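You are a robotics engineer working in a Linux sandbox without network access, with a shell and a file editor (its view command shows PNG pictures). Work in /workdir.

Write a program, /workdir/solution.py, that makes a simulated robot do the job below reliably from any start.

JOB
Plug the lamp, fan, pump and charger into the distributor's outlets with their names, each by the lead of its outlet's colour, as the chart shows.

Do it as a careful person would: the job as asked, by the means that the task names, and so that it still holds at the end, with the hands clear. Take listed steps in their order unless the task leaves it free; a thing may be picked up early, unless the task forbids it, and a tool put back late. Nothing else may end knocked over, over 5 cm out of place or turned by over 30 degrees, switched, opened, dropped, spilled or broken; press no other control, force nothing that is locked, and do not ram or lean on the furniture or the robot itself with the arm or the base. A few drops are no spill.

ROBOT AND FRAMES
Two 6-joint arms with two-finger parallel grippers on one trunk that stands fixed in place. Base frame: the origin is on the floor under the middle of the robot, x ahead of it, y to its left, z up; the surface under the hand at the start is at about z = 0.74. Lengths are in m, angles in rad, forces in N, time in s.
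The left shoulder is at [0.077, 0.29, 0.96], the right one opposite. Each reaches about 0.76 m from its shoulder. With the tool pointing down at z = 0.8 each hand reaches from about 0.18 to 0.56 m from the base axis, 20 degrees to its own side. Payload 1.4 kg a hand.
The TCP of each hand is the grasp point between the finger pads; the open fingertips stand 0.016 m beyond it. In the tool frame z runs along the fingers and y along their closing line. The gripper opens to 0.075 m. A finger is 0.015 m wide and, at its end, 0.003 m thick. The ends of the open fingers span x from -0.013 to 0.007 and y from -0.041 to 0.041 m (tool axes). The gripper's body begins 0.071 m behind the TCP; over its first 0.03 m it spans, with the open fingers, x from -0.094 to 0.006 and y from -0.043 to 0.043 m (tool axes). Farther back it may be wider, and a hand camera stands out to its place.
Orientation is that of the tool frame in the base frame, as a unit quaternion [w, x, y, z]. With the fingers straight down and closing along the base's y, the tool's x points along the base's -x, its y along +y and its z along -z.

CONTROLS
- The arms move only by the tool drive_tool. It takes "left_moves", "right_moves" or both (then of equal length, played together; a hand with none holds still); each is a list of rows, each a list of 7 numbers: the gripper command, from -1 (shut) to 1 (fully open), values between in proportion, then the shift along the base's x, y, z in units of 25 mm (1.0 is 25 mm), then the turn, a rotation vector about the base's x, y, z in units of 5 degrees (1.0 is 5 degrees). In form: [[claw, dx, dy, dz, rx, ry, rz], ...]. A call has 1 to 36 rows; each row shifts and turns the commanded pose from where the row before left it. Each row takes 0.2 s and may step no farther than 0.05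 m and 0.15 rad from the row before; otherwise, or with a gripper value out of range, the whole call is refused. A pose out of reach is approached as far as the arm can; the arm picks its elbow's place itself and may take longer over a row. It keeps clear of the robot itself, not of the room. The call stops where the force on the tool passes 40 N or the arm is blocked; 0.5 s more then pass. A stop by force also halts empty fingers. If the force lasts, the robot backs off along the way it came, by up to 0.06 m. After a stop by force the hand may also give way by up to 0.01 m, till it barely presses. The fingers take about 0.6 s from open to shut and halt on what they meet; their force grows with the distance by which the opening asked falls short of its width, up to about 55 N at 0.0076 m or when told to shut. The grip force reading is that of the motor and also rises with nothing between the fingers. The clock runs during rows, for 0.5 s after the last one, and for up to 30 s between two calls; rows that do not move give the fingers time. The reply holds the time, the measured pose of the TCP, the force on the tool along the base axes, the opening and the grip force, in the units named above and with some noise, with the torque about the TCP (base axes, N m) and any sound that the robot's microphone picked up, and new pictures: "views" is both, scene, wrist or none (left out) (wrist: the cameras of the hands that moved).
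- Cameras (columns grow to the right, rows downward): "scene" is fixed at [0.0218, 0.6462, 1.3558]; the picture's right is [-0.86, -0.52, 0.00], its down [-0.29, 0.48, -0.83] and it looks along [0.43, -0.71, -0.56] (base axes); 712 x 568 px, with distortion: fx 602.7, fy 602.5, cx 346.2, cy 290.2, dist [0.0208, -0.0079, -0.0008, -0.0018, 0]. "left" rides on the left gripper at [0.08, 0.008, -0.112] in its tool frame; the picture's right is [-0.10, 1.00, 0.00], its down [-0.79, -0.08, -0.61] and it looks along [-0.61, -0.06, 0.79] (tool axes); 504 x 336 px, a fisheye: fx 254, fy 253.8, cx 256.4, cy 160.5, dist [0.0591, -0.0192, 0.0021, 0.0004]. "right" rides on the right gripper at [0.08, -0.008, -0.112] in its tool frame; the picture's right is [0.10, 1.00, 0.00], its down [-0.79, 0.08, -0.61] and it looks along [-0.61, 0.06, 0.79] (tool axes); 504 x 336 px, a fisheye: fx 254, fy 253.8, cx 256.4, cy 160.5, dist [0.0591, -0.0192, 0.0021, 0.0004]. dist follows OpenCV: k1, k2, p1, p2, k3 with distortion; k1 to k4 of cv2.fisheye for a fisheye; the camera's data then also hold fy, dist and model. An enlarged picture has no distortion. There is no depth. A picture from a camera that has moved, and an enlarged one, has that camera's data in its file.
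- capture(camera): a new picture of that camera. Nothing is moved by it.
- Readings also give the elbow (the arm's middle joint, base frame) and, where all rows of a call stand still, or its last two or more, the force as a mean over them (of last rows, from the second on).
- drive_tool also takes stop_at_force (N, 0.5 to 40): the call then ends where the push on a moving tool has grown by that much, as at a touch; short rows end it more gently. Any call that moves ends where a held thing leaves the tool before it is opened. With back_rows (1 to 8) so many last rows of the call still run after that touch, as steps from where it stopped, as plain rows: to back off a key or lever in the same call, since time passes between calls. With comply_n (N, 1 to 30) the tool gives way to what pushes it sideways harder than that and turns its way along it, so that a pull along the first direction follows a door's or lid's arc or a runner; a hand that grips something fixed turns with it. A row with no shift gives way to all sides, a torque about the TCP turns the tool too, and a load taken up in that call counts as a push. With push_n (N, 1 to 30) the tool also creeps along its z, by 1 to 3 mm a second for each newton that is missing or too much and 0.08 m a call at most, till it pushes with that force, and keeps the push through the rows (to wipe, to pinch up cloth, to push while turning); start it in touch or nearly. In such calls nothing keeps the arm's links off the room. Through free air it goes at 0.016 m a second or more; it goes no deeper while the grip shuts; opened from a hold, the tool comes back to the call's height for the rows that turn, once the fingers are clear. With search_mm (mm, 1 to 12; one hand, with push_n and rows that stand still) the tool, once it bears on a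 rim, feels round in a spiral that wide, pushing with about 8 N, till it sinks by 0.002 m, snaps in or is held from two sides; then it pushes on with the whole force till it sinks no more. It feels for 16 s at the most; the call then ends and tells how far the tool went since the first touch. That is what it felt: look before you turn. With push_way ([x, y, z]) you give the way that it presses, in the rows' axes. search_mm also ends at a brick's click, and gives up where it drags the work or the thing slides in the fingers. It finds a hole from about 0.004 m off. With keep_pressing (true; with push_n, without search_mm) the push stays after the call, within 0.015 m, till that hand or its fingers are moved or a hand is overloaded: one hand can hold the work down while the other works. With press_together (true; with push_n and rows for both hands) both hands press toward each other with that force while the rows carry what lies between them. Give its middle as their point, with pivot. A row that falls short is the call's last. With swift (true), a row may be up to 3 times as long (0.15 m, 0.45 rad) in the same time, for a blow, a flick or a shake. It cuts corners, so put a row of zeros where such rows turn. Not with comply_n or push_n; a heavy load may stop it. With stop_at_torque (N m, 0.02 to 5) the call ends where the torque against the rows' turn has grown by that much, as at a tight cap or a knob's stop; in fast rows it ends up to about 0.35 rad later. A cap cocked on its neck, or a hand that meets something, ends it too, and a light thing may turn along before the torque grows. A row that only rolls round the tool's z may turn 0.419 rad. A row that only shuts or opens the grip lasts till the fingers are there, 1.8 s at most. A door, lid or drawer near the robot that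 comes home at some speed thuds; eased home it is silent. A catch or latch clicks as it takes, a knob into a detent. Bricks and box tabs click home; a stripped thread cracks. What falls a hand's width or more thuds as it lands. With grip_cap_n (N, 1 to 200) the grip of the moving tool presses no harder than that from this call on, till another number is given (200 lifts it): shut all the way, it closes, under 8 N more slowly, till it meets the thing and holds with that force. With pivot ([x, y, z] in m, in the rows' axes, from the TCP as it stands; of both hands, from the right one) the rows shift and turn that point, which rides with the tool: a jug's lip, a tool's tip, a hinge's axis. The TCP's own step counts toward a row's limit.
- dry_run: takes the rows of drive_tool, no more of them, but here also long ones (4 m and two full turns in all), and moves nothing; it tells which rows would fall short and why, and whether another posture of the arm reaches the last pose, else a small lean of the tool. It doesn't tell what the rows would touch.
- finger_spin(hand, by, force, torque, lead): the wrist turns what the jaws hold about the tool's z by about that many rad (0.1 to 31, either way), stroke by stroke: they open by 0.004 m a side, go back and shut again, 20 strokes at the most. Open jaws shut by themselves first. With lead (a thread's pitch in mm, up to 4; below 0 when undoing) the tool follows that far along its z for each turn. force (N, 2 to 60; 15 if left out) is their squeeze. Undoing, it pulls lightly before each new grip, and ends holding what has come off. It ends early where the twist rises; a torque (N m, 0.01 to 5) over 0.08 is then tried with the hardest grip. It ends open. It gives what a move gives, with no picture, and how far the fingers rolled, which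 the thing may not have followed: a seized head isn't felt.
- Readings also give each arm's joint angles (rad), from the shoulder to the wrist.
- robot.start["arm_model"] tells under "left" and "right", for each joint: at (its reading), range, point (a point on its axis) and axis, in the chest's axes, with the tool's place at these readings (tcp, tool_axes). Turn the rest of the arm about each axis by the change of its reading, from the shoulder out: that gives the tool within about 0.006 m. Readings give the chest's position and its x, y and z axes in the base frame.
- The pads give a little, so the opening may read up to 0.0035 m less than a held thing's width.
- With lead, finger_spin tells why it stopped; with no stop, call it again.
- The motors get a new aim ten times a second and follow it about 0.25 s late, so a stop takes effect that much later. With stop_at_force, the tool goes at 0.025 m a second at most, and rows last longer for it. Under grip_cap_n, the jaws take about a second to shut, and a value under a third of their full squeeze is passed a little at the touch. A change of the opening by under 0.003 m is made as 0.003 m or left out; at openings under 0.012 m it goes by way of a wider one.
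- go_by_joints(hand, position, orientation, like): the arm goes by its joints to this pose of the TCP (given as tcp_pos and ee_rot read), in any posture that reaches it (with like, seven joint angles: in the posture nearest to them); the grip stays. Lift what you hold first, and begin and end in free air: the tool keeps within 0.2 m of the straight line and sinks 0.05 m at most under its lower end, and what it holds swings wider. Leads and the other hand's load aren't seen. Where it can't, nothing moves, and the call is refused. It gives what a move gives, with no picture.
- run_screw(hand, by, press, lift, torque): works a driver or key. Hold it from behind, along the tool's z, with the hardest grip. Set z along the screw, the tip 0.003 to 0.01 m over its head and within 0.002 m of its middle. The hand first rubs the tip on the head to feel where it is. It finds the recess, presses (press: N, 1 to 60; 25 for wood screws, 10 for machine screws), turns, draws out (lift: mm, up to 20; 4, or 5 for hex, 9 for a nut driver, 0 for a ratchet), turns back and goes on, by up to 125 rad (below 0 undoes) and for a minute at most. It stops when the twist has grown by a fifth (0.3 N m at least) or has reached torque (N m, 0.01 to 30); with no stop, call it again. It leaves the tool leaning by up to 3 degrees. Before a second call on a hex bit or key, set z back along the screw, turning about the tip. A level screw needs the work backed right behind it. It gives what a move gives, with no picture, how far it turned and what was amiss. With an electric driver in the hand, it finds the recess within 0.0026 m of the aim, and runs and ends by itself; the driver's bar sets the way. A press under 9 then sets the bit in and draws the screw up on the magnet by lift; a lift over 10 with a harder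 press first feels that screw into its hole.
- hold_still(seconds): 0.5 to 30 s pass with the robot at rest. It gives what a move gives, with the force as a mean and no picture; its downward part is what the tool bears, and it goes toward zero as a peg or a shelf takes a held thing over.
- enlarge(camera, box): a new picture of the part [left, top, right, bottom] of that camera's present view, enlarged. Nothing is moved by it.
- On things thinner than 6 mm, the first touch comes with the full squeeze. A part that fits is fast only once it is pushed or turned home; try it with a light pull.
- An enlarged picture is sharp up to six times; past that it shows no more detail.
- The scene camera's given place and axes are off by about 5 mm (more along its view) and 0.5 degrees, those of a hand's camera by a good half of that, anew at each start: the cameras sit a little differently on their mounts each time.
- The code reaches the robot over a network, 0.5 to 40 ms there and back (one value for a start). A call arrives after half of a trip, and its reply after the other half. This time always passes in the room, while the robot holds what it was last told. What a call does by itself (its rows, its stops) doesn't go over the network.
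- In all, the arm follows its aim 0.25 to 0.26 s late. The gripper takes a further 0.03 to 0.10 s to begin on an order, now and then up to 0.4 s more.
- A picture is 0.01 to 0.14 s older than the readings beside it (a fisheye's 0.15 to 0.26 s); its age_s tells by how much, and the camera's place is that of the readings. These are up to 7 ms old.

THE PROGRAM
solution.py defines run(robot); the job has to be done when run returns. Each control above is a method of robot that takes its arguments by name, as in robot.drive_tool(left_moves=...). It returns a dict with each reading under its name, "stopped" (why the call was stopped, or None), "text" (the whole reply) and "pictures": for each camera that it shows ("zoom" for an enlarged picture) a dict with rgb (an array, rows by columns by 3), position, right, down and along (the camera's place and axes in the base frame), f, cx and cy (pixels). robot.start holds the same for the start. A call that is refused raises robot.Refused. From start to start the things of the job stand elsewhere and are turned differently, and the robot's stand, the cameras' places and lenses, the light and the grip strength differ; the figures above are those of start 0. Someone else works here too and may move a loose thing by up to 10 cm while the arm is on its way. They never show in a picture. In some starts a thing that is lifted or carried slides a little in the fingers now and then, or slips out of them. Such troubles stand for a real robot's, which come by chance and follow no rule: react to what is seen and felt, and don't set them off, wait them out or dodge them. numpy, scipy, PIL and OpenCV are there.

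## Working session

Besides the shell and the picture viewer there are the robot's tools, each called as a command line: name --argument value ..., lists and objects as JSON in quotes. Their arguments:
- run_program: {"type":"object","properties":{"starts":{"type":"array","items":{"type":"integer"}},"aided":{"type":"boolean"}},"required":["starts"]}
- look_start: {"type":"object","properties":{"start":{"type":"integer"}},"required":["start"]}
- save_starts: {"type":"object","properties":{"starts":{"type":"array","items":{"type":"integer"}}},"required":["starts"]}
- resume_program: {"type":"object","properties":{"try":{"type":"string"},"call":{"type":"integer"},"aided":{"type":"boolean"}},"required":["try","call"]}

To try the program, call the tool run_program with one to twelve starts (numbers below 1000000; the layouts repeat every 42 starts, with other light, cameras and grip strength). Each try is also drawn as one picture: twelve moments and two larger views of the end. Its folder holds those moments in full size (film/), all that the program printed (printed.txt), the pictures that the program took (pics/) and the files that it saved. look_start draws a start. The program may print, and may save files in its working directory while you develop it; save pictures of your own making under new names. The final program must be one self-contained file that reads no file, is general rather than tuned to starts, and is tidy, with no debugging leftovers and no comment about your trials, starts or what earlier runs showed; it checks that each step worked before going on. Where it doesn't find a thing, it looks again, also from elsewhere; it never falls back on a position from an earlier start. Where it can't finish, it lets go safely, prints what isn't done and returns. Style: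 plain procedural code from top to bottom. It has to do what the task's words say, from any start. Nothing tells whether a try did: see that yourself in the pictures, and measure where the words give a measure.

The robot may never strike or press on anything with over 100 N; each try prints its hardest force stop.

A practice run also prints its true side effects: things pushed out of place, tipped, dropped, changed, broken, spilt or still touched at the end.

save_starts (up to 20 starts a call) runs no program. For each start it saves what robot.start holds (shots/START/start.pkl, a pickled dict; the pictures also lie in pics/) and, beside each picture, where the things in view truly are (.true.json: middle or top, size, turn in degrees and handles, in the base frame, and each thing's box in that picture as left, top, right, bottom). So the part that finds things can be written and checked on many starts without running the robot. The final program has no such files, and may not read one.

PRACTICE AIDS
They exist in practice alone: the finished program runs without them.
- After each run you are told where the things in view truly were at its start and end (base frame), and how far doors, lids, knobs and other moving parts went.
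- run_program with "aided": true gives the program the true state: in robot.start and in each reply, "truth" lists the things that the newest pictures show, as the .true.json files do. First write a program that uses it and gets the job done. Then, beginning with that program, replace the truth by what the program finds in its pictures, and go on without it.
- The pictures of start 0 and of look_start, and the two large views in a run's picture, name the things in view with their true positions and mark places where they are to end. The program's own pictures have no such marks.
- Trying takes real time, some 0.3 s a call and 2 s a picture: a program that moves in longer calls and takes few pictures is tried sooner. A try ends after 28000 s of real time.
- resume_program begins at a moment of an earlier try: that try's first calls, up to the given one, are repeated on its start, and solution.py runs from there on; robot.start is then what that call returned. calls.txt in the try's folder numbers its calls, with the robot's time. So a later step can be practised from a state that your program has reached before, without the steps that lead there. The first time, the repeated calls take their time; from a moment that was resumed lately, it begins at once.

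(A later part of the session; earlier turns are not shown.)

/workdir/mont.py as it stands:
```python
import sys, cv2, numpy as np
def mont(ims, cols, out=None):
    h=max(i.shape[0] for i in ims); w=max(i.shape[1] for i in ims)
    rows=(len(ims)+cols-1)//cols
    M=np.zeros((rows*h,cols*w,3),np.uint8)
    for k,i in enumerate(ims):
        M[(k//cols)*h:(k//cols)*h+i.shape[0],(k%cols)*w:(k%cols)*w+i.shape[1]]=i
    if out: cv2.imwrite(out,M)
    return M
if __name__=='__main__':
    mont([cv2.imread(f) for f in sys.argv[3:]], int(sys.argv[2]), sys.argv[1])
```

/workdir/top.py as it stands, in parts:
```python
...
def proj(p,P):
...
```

View /workdir/v/a.png

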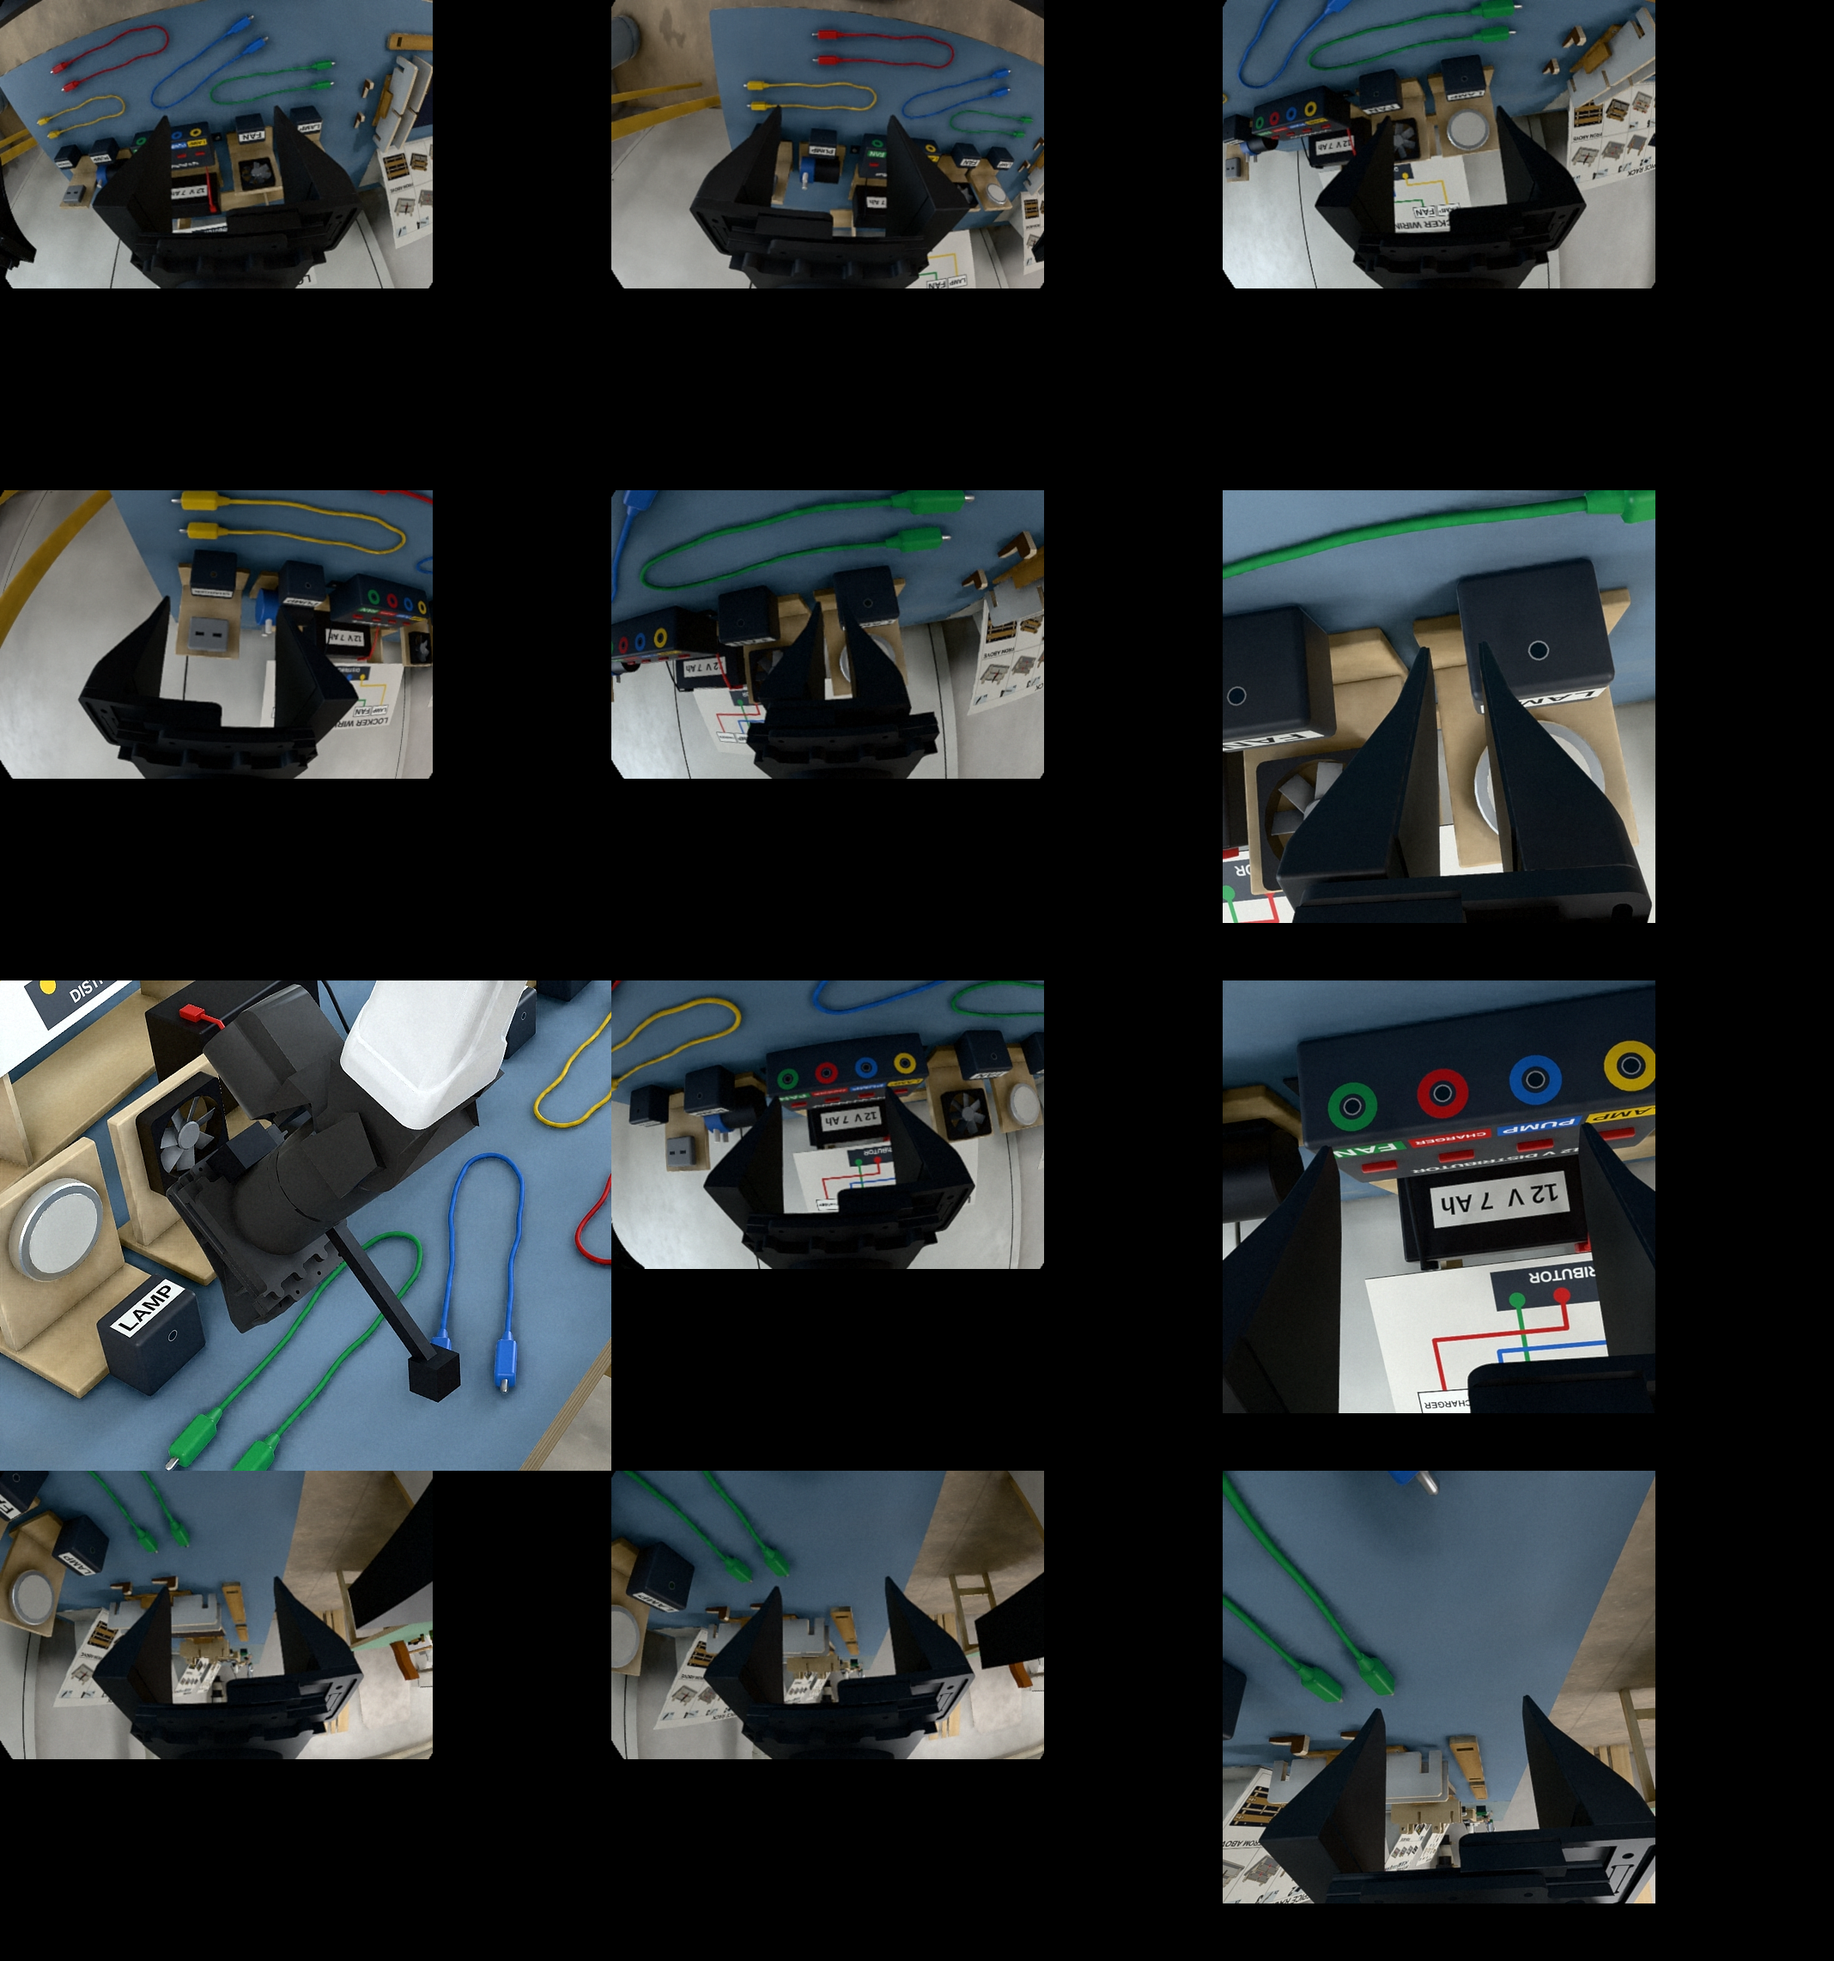

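View /workdir/v/b.png

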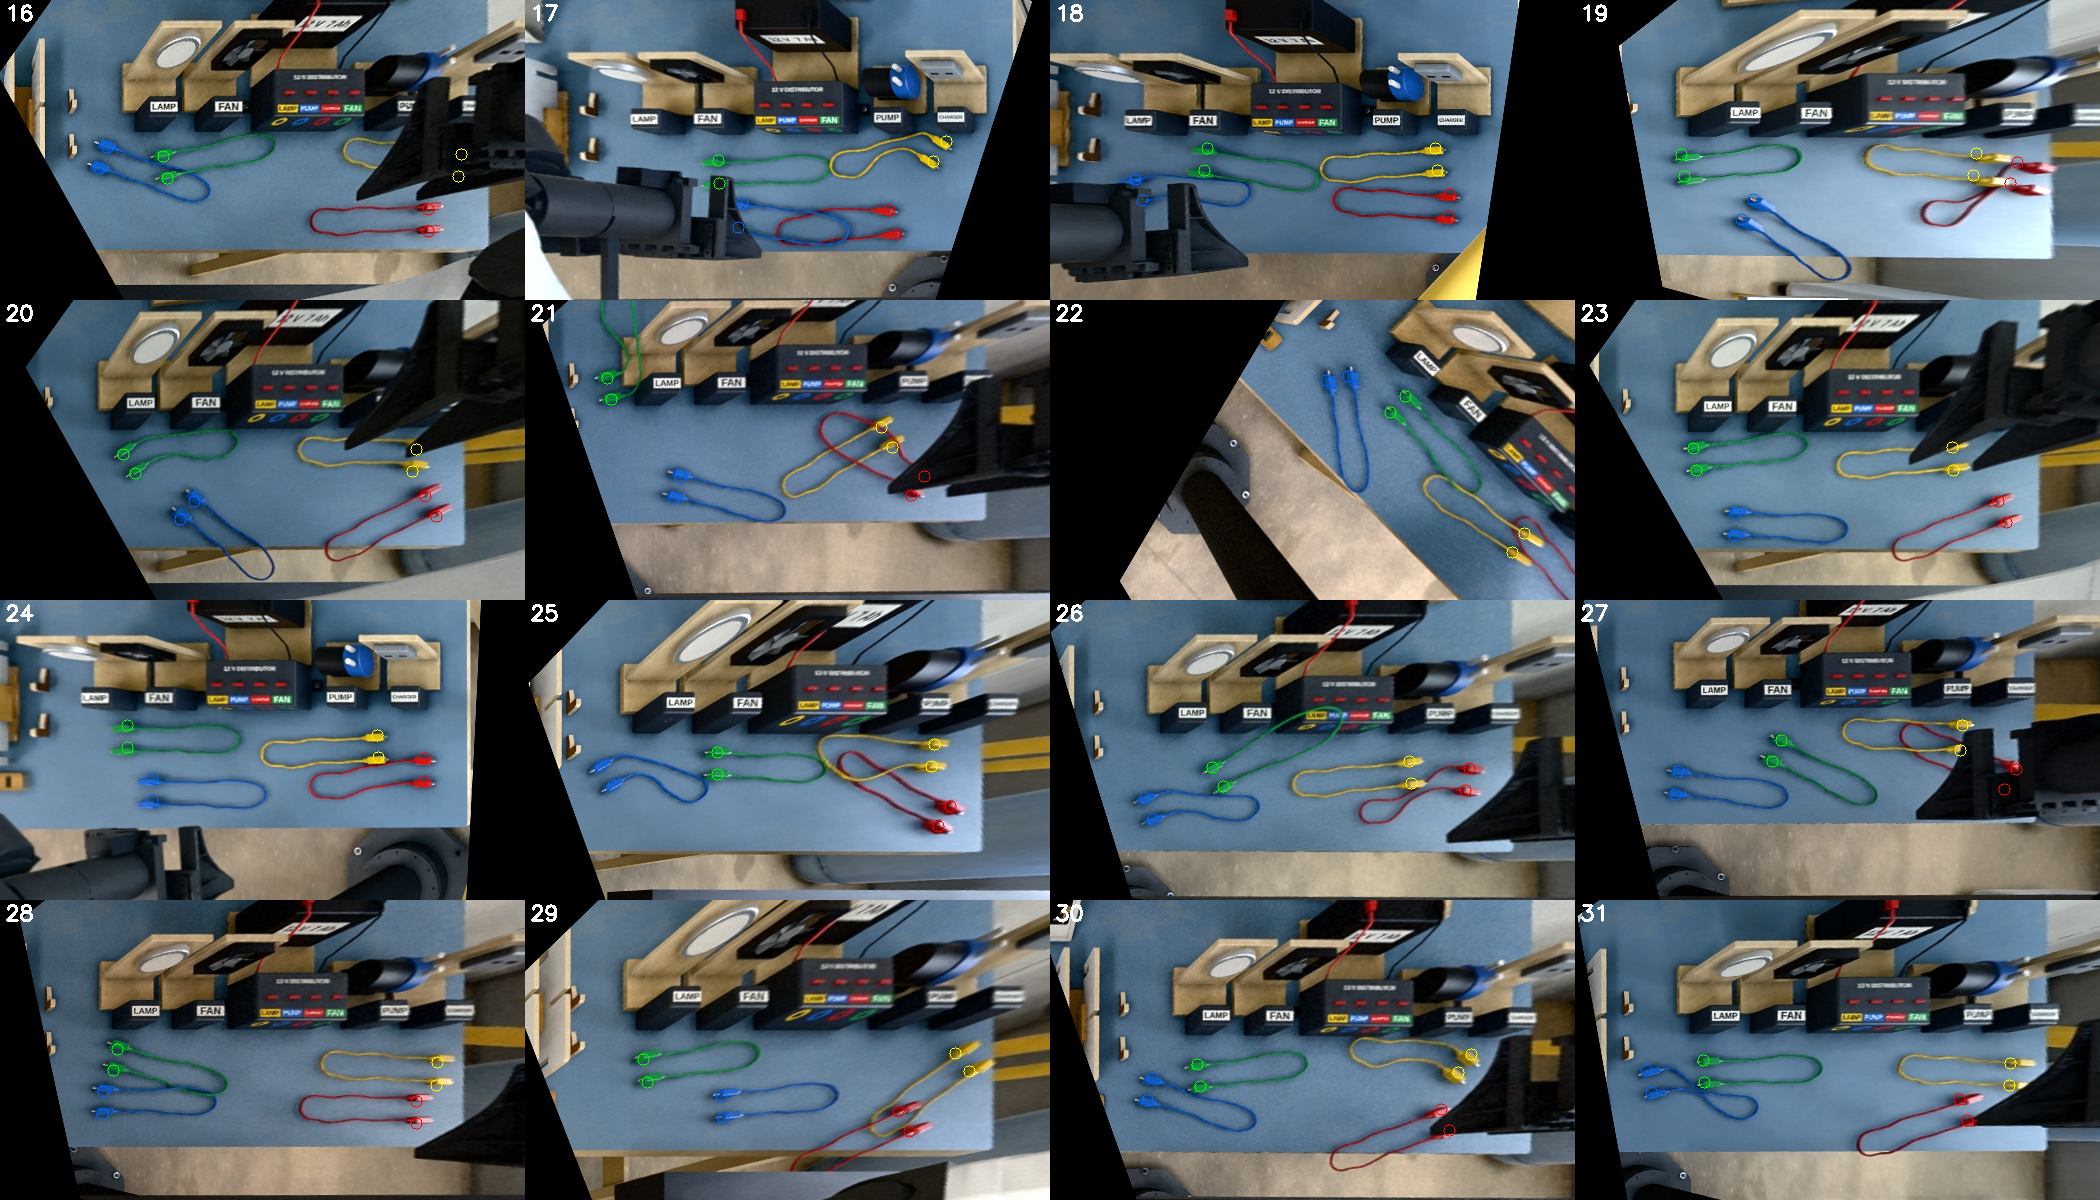

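```bash
cd /workdir; rm v/*.png; ls runs/005_start0/pics | tr '\n' ' '; ls -la runs/005_start0; python3 -c "
import pickle
from mont import mont
for s,o in ((0,'a'),(9,'b')):
    L=pickle.load(open(f'runs/005_start{s}/log.pkl','rb'))
    mont([L[i]['pictures']['zoom']['rgb'][...,::-1] for i in (2,3,9,6,7,8)],3,f'v/{o}.png')
"; ls v
```

```text
000_left.json 000_left.png 000_right.json 000_right.png 000_scene.json 000_scene.png 002_zoom.json 002_zoom.png 003_zoom.json 003_zoom.png 006_scene.json 006_scene.png 007_zoom.json 007_zoom.png 008_zoom.json 008_zoom.png 009_zoom.json 009_zoom.png 010_zoom.json 010_zoom.png 011_left.json 011_left.png 012_zoom.json 012_zoom.png 013_left.json 013_left.png 014_zoom.json 014_zoom.png 015_left.json 015_left.png 017_zoom.json 017_zoom.png 018_left.json 018_left.png 019_zoom.json 019_zoom.png 020_left.json 020_left.png 021_zoom.json 021_zoom.png 022_left.json 022_left.png 024_left.json 024_left.png 025_left.json 025_left.png 027_left.json 027_left.png 028_left.json 028_left.png 031_right.json 031_right.png 032_zoom.json 032_zoom.png 033_right.json 033_right.png 034_zoom.json 034_zoom.png 035_right.json 035_right.png 037_zoom.json 037_zoom.png 038_right.json 038_right.png 039_zoom.json 039_zoom.png 040_right.json 040_right.png 041_zoom.json 041_zoom.png 042_right.json 042_right.png 044_right.json 044_right.png 045_right.json 045_right.png 047_right.json 047_right.png 048_right.json 048_right.png total 29416
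drwxr-xr-x 4 agent agent     4096 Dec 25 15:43 .
drwxr-xr-x 6 agent agent     4096 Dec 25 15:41 ..
-rw-r--r-- 1 agent agent      795 Jan  1  1970 calls.txt
drwxr-xr-x 2 agent agent     4096 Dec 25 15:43 film
-rw-r--r-- 1 agent agent  1365416 Jan  1  1970 film.png
-rw-r--r-- 1 agent agent 28723883 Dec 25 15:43 log.pkl
drwxr-xr-x 2 agent agent     4096 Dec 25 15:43 pics
-rw-r--r-- 1 agent agent     3422 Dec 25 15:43 printed.txt
-rw-r--r-- 1 agent agent     2663 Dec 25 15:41 solution.py
a.png
b.png
```

View /workdir/v/a.png

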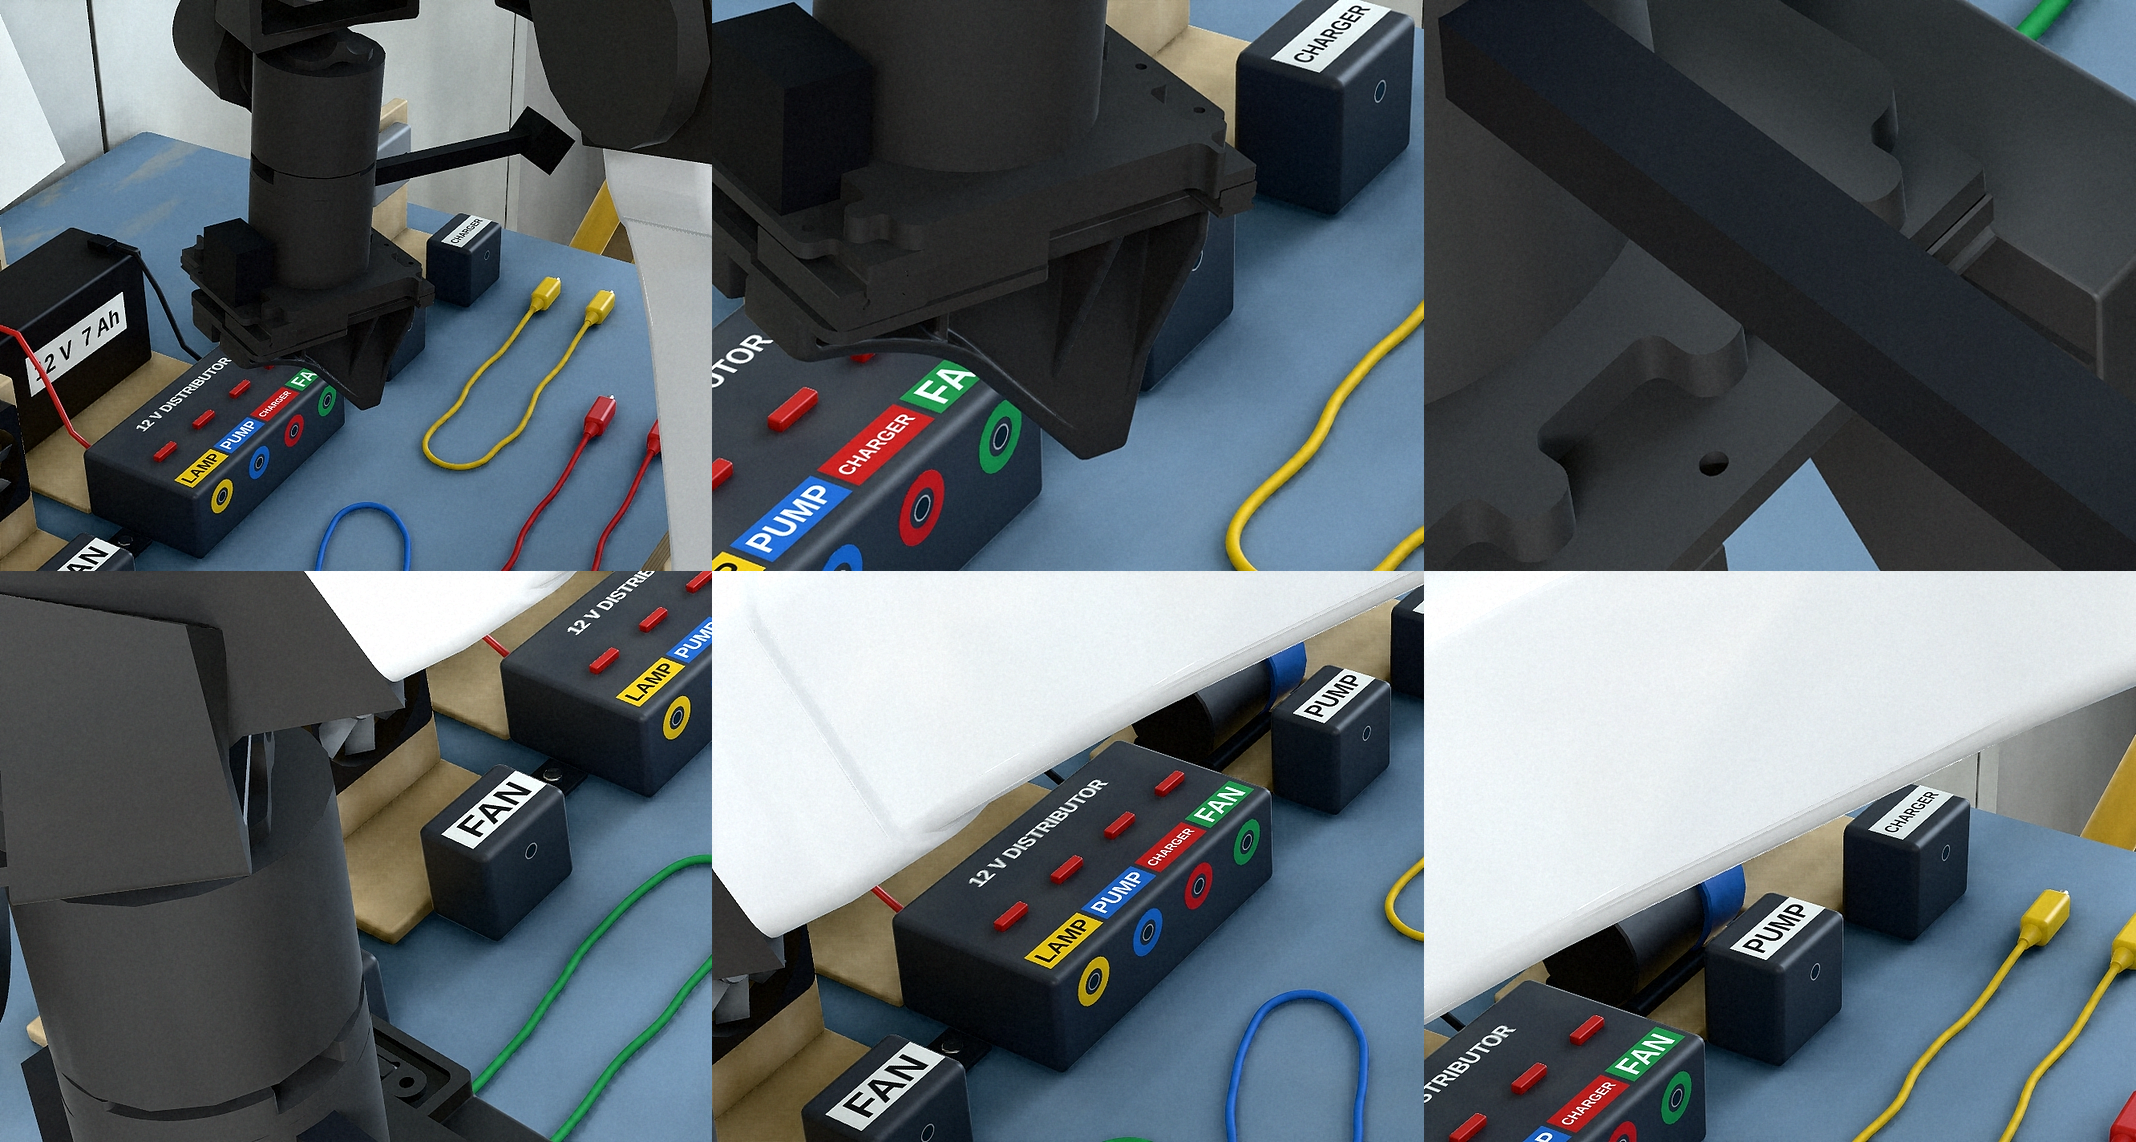

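View /workdir/v/b.png

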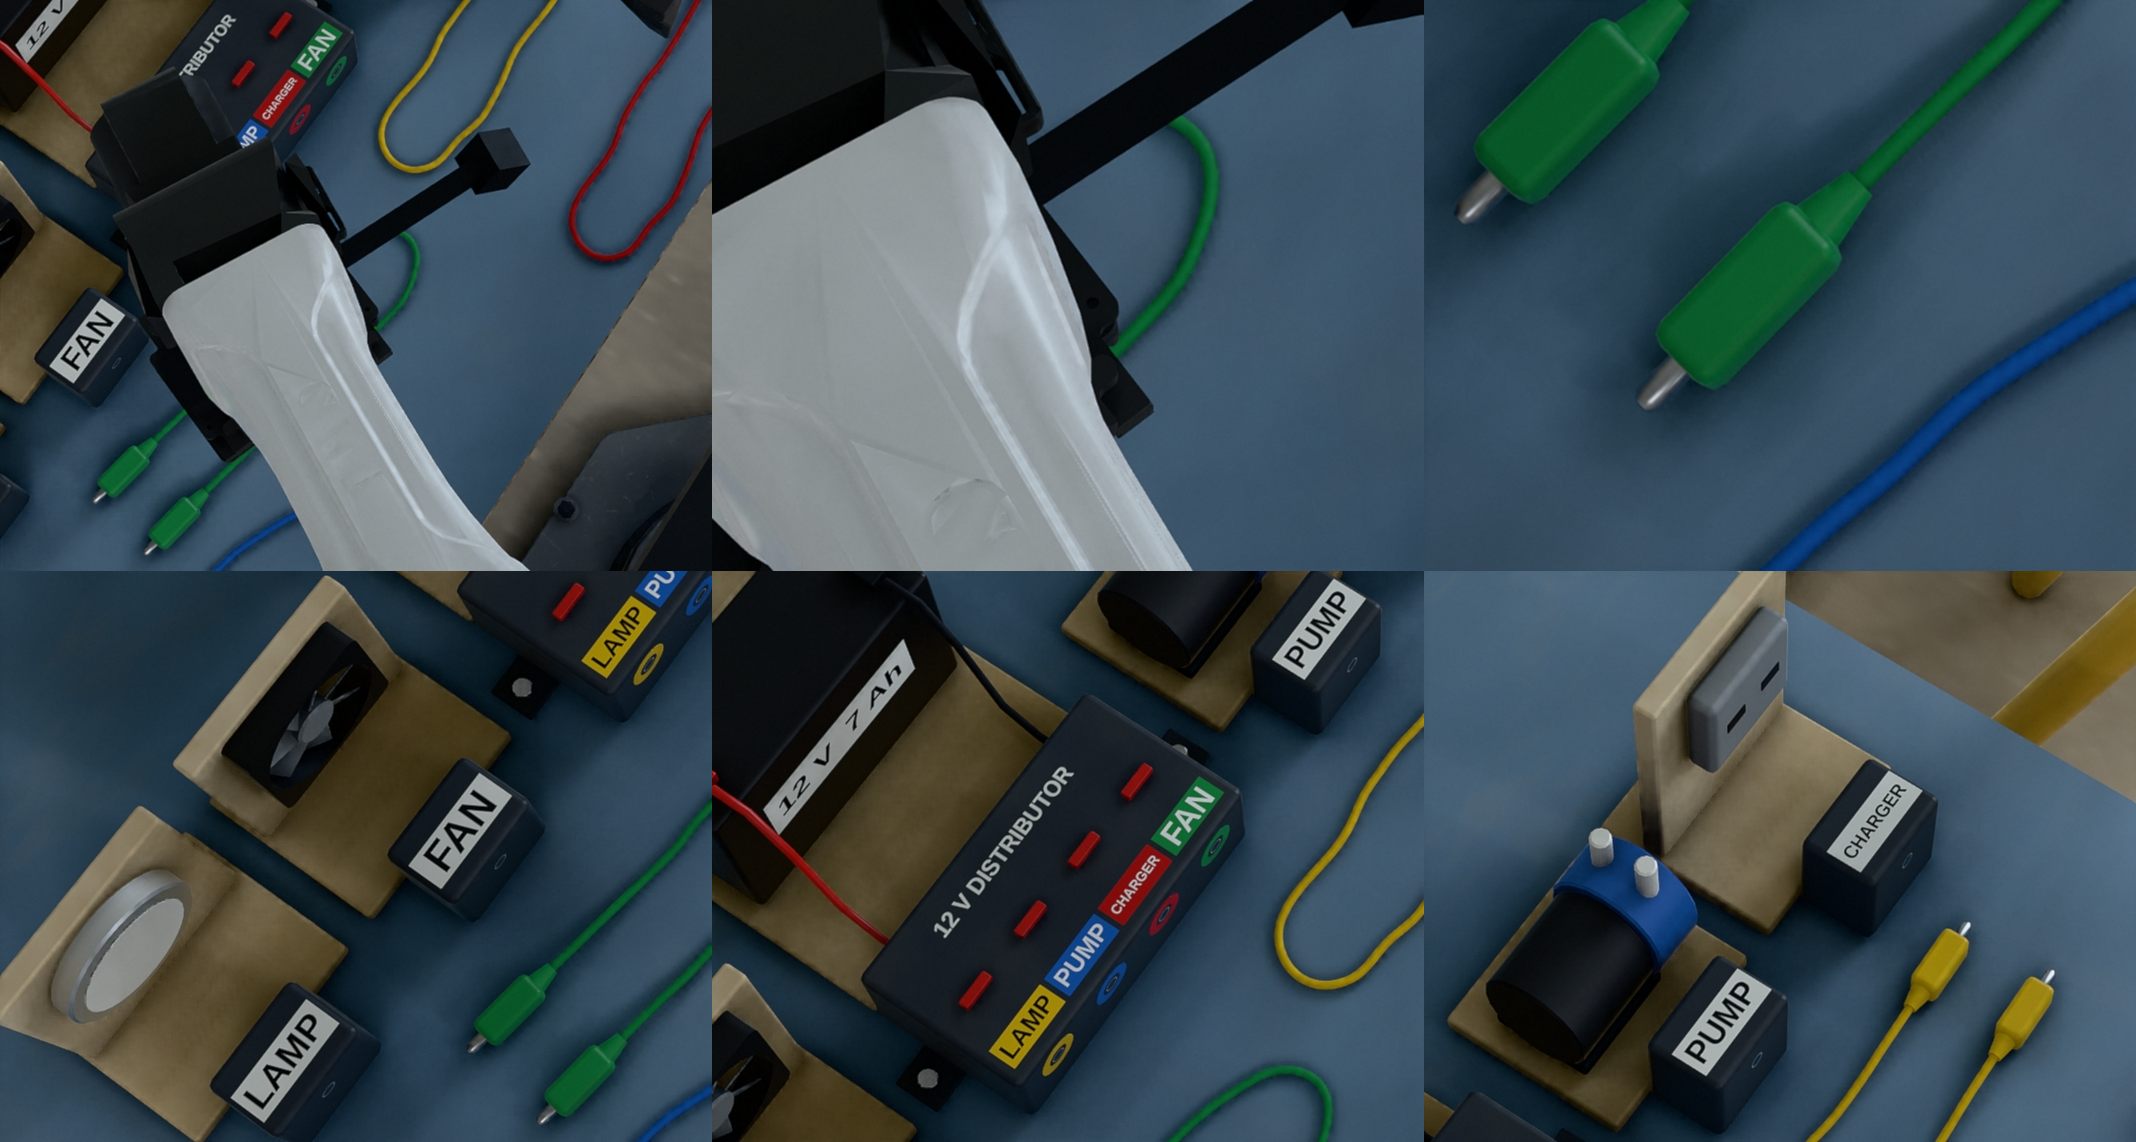

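```bash
cd /workdir; cat > geo.py <<'E'
import numpy as np, cv2, pickle
from scipy.spatial.transform import Rotation as Rot
from top import proj
from mont import mont
def ray(p,uv):
    uv=np.array(uv,float); x=(uv[...,0]-p['cx'])/p['f']; y=(uv[...,1]-p['cy'])/p.get('fy',p['f']); d=p.get('dist')
    if p.get('model')=='fisheye':
        td=np.hypot(x,y); th=td.copy()
        for _ in range(10): th=td/(1+d[0]*th**2+d[1]*th**4+d[2]*th**6+d[3]*th**8)
        s=np.sin(th)/np.maximum(td,1e-9); v=np.stack([x*s,y*s,np.cos(th)],-1)
    else: v=np.stack([x,y,np.ones_like(x)],-1)
    v=v@np.array([p['right'],p['down'],p['along']]); return v/np.linalg.norm(v,axis=-1,keepdims=True)
def tri(obs):
    A=np.zeros((3,3));b=np.zeros(3)
    for p,uv in obs:
        d=ray(p,uv); M=np.eye(3)-np.outer(d,d); A+=M; b+=M@p['position']
    return np.linalg.solve(A,b)
def ortho(p,o,a,b,na,nb,res):
    A,B=np.meshgrid(np.arange(na)*res,np.arange(nb)*res)
    uv=proj(p,np.array(o)+A[...,None]*np.array(a)+B[...,None]*np.array(b)).astype(np.float32)
    return cv2.remap(p['rgb'][...,::-1].copy(),uv[...,0],uv[...,1],cv2.INTER_LINEAR)
def grid(im,step):
    im=im.copy(); im[::step,::3]=(255,0,255); im[::3,::step]=(255,0,255); return im
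E
python3 -c "
from geo import *
A=pickle.load(open('runs/005_start0/log.pkl','rb')); B=pickle.load(open('runs/005_start9/log.pkl','rb'))
z=lambda L,i:L[i]['pictures']['zoom']
for n,i,a,b in (('y',7,(382,409),(345,483)),('b',7,(435,360),(399,412)),('r',7,(486,314),(451,342)),('g',7,(534,270),(502,273)),('pump',7,(654,162),(640,94)),('fan',6,(531,279),(501,291)),('chg',8,(521,281),(483,289)),
 ('fanlab a',6,(441,264),(408,311)),('fanlab b',6,(473,278),(438,330)),('fanlab c',6,(546,208),(513,220)),('lamplab',7,(312,387),(277,481)),('plugtip',8,(643,321),(543,354))):
    print(n,np.round(tri([(z(A,i),a),(z(B,i),b)]),4))
p=z(B,9)
im=ortho(p,[0.425,0.28,0.747],[0,-1,0],[-1,0,0],800,500,0.0001)
cv2.imwrite('v/a.png',grid(im,50))
print([t for t in B[0]['truth'] if t['name']=='green plug'])
"
```

```text
y [0.482  0.0729 0.7838]
b [0.4824 0.0334 0.7836]
r [ 0.4829 -0.0064  0.7833]
g [ 0.4835 -0.0461  0.7833]
pump [ 0.4832 -0.1542  0.7838]
fan [0.4804 0.1818 0.784 ]
chg [ 0.4839 -0.2727  0.7846]
fanlab a [0.5013 0.2125 0.8063]
fanlab b [0.4857 0.2113 0.8049]
fanlab c [0.4913 0.1555 0.8003]
lamplab [0.5024 0.0917 0.7995]
plugtip [ 0.4325 -0.265   0.7846]
[{'name': 'green plug', 'centre': [0.403, 0.236, 0.747], 'size': [0.014, 0.014, 0.052], 'yaw': -9.0, 'tilt': 90, 'foot_top_z': [0.74, 0.754]}, {'name': 'green plug', 'centre': [0.448, 0.229, 0.747], 'size': [0.014, 0.014, 0.052], 'yaw': -9.0, 'tilt': 90, 'foot_top_z': [0.74, 0.754]}]
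```

```bash
cd /workdir; rm -f v/*.png; python3 -c "
from geo import *
L=pickle.load(open('runs/005_start13/log.pkl','rb'))
ims=[]
for i in (10,12,13,16,17,21,26,28,29,32,33,38):
    for c,p in L[i]['pictures'].items(): ims.append(cv2.resize(p['rgb'][::-1,::-1,::-1],(504,336)) if c!='zoom' else p['rgb'][::-1,::-1,::-1][:336]); print(i,c,p['rgb'].shape,p['f'])
mont(ims,3,'v/a.png')
" && ls v
```

```text
10 left (336, 504, 3) 254.0
12 left (336, 504, 3) 254.0
13 zoom (504, 504, 3) 423.3
16 left (336, 504, 3) 254.0
17 zoom (504, 504, 3) 423.3
21 left (336, 504, 3) 254.0
26 right (336, 504, 3) 254.0
28 right (336, 504, 3) 254.0
29 zoom (504, 504, 3) 423.3
32 right (336, 504, 3) 254.0
33 zoom (504, 504, 3) 423.3
38 right (336, 504, 3) 254.0
a.png
```

View /workdir/v/a.png

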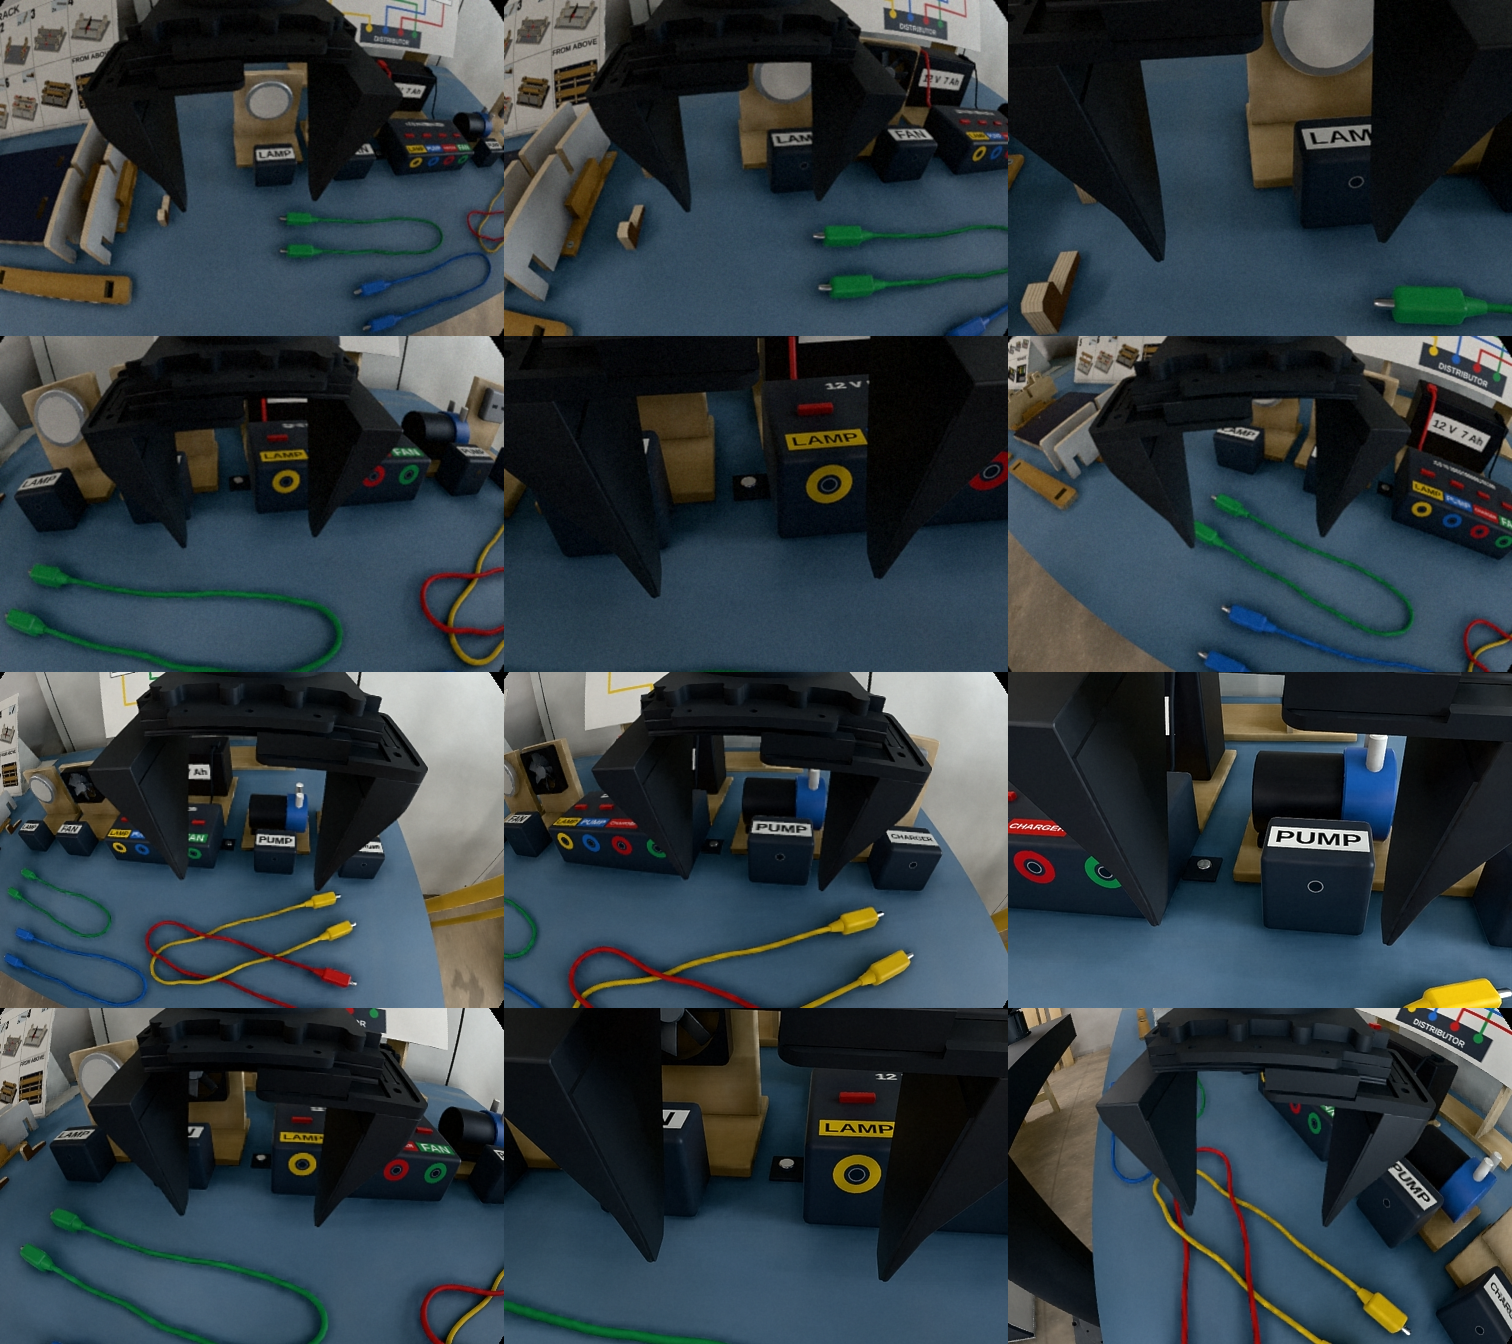

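```bash
cd /workdir; cat > stats.py <<'E'
from geo import *
import json
from scipy.optimize import least_squares
cols={k:[] for k in ('yellow','red','blue','green','table')}
for s in range(45):
    st=pickle.load(open(f'shots/{s}/start.pkl','rb'))
    for c in ('left','right'):
        p=st['pictures'][c]; im=p['rgb'].astype(float); T=json.load(open(f'shots/{s}/pics/000_{c}.true.json'))['things']
        P=[];U=[]
        for t in T:
            if 'plug' in t['name']:
                l,tp,r,b=t['box']
                if l<=0 or tp<=0 or r>=503 or b>=335: continue
                u,v=(l+r)//2,(tp+b)//2; px=im[v-1:v+2,u-1:u+2].reshape(-1,3).mean(0)
                ring=np.concatenate([im[max(tp-3,0),l:r],im[min(b+3,335),l:r]]); 
                if px.max()>45 and px.max()-px.min()>0.3*px.max(): cols[t['name'].split()[0]].append(px); cols['table'].append(np.median(ring,0))
                P.append(t['centre']);U.append([(l+r)/2,(tp+b)/2])
        if len(P)>=6 and s<16:
            P=np.array(P);U=np.array(U); R=np.array([p['right'],p['down'],p['along']]); tcp=np.array(st[c+'_tcp_pos'])
            def f(x):
                D=Rot.from_rotvec(x[:3]).as_matrix(); q=dict(p); q['right'],q['down'],q['along']=R@D.T; q['position']=tcp+x[3:]+D@(p['position']-tcp)
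                return np.r_[(proj(q,P)-U).ravel(),x[3:]/0.01*0.7]
            o=least_squares(f,np.zeros(6)); print(s,c,len(P),np.round(np.degrees(o.x[:3]),1),np.round(o.x[3:]*1e3),round(np.sqrt(np.mean(o.fun**2)),2))
for k,v in cols.items():
    v=np.array(v); print(k,len(v),'rgb',np.percentile(v,[2,50,98],axis=0).round().tolist(),'logR/G',np.percentile(np.log((v[:,0]+8)/(v[:,1]+8)),[1,10,50,90,99]).round(2),'logB/G',np.percentile(np.log((v[:,2]+8)/(v[:,1]+8)),[1,10,50,90,99]).round(2))
E
python3 stats.py
```

```text
0 left 8 [ 2.6 -3.8 -3.3] [-2. -5.  4.] 0.14
0 right 8 [-1.5  0.  -0.2] [-0. -6. -0.] 0.2
1 left 8 [ 0.6 -1.2  1. ] [-0. -3.  3.] 0.3
1 right 8 [-3.9  3.3  1.8] [12. -7. -2.] 0.74
2 left 8 [ 1.1 -0.7 -0.1] [ 1. -1. -4.] 0.29
2 right 8 [-0.6 -1.9  0.5] [-0.  3.  3.] 1.09
3 left 8 [-3.5 -0.2 -5.3] [-5.  2. -4.] 0.22
3 right 8 [-3.   4.6 -3.8] [  0. -12.   2.] 0.77
4 left 8 [ 2.   0.5 -1.1] [1. 3. 1.] 0.23
4 right 8 [-4.6 -1.5  4.8] [ 3. -3.  1.] 0.32
5 left 8 [ 0.4 -0.6  0.1] [-1.  0. -6.] 0.27
5 right 8 [-1.8 -3.8 -0.3] [1. 1. 4.] 0.33
6 left 8 [-0.4 -2.5  2.5] [-2.  3. -0.] 1.19
6 right 8 [ 1.3  1.  -6.1] [2. 3. 0.] 0.27Traceback (most recent call last):
  File "/workdir/stats.py", line 12, in <module>
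    l,tp,r,b=t['box']
             ~^^^^^^^
KeyError: 'box'
```

```bash
cd /workdir; sed -i "s/if 'plug' in t\['name'\]:/if 'plug' in t['name'] and 'box' in t:/; s/and s<16/and s<0/" stats.py; python3 stats.py; python3 -c "
from geo import *
B=pickle.load(open('runs/005_start9/log.pkl','rb'))
p=B[9]['pictures']['zoom']
a=np.radians(81); d=np.array([np.cos(a),np.sin(a),0]); n=np.array([-d[1],d[0],0])
im=ortho(p,np.array([0.403,0.236,0.749])-0.04*d+0.02*n,d,-n,800,400,0.0001)
p=B[7]['pictures']['zoom']
im2=ortho(p,[0.57,0.12,0.80],[0,-1,0],[-1,0,0],1100,550,0.0002)
mont([grid(im,50),grid(im2,50)],1,'v/a.png')
"
```

```text
yellow 169 rgb [[124.0, 100.0, 4.0], [162.0, 136.0, 14.0], [202.0, 168.0, 44.0]] logR/G [0.12 0.14 0.18 0.2  0.23] logB/G [-2.49 -2.22 -1.85 -1.24 -0.94]
red 172 rgb [[99.0, 10.0, 8.0], [142.0, 26.0, 28.0], [187.0, 83.0, 91.0]] logR/G [0.53 0.78 1.51 1.82 2.03] logB/G [-0.22 -0.09  0.05  0.11  0.16]
blue 177 rgb [[9.0, 56.0, 114.0], [16.0, 70.0, 142.0], [25.0, 89.0, 182.0]] logR/G [-1.44 -1.3  -1.19 -1.04 -0.96] logB/G [0.61 0.63 0.65 0.68 0.69]
green 173 rgb [[8.0, 80.0, 35.0], [17.0, 104.0, 50.0], [28.0, 130.0, 65.0]] logR/G [-1.81 -1.69 -1.53 -1.38 -1.2 ] logB/G [-0.76 -0.71 -0.66 -0.6  -0.54]
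table 691 rgb [[33.0, 52.0, 64.0], [54.0, 77.0, 96.0], [95.0, 117.0, 140.0]] logR/G [-0.49 -0.4  -0.32 -0.22 -0.12] logB/G [0.08 0.16 0.2  0.24 0.31]
```

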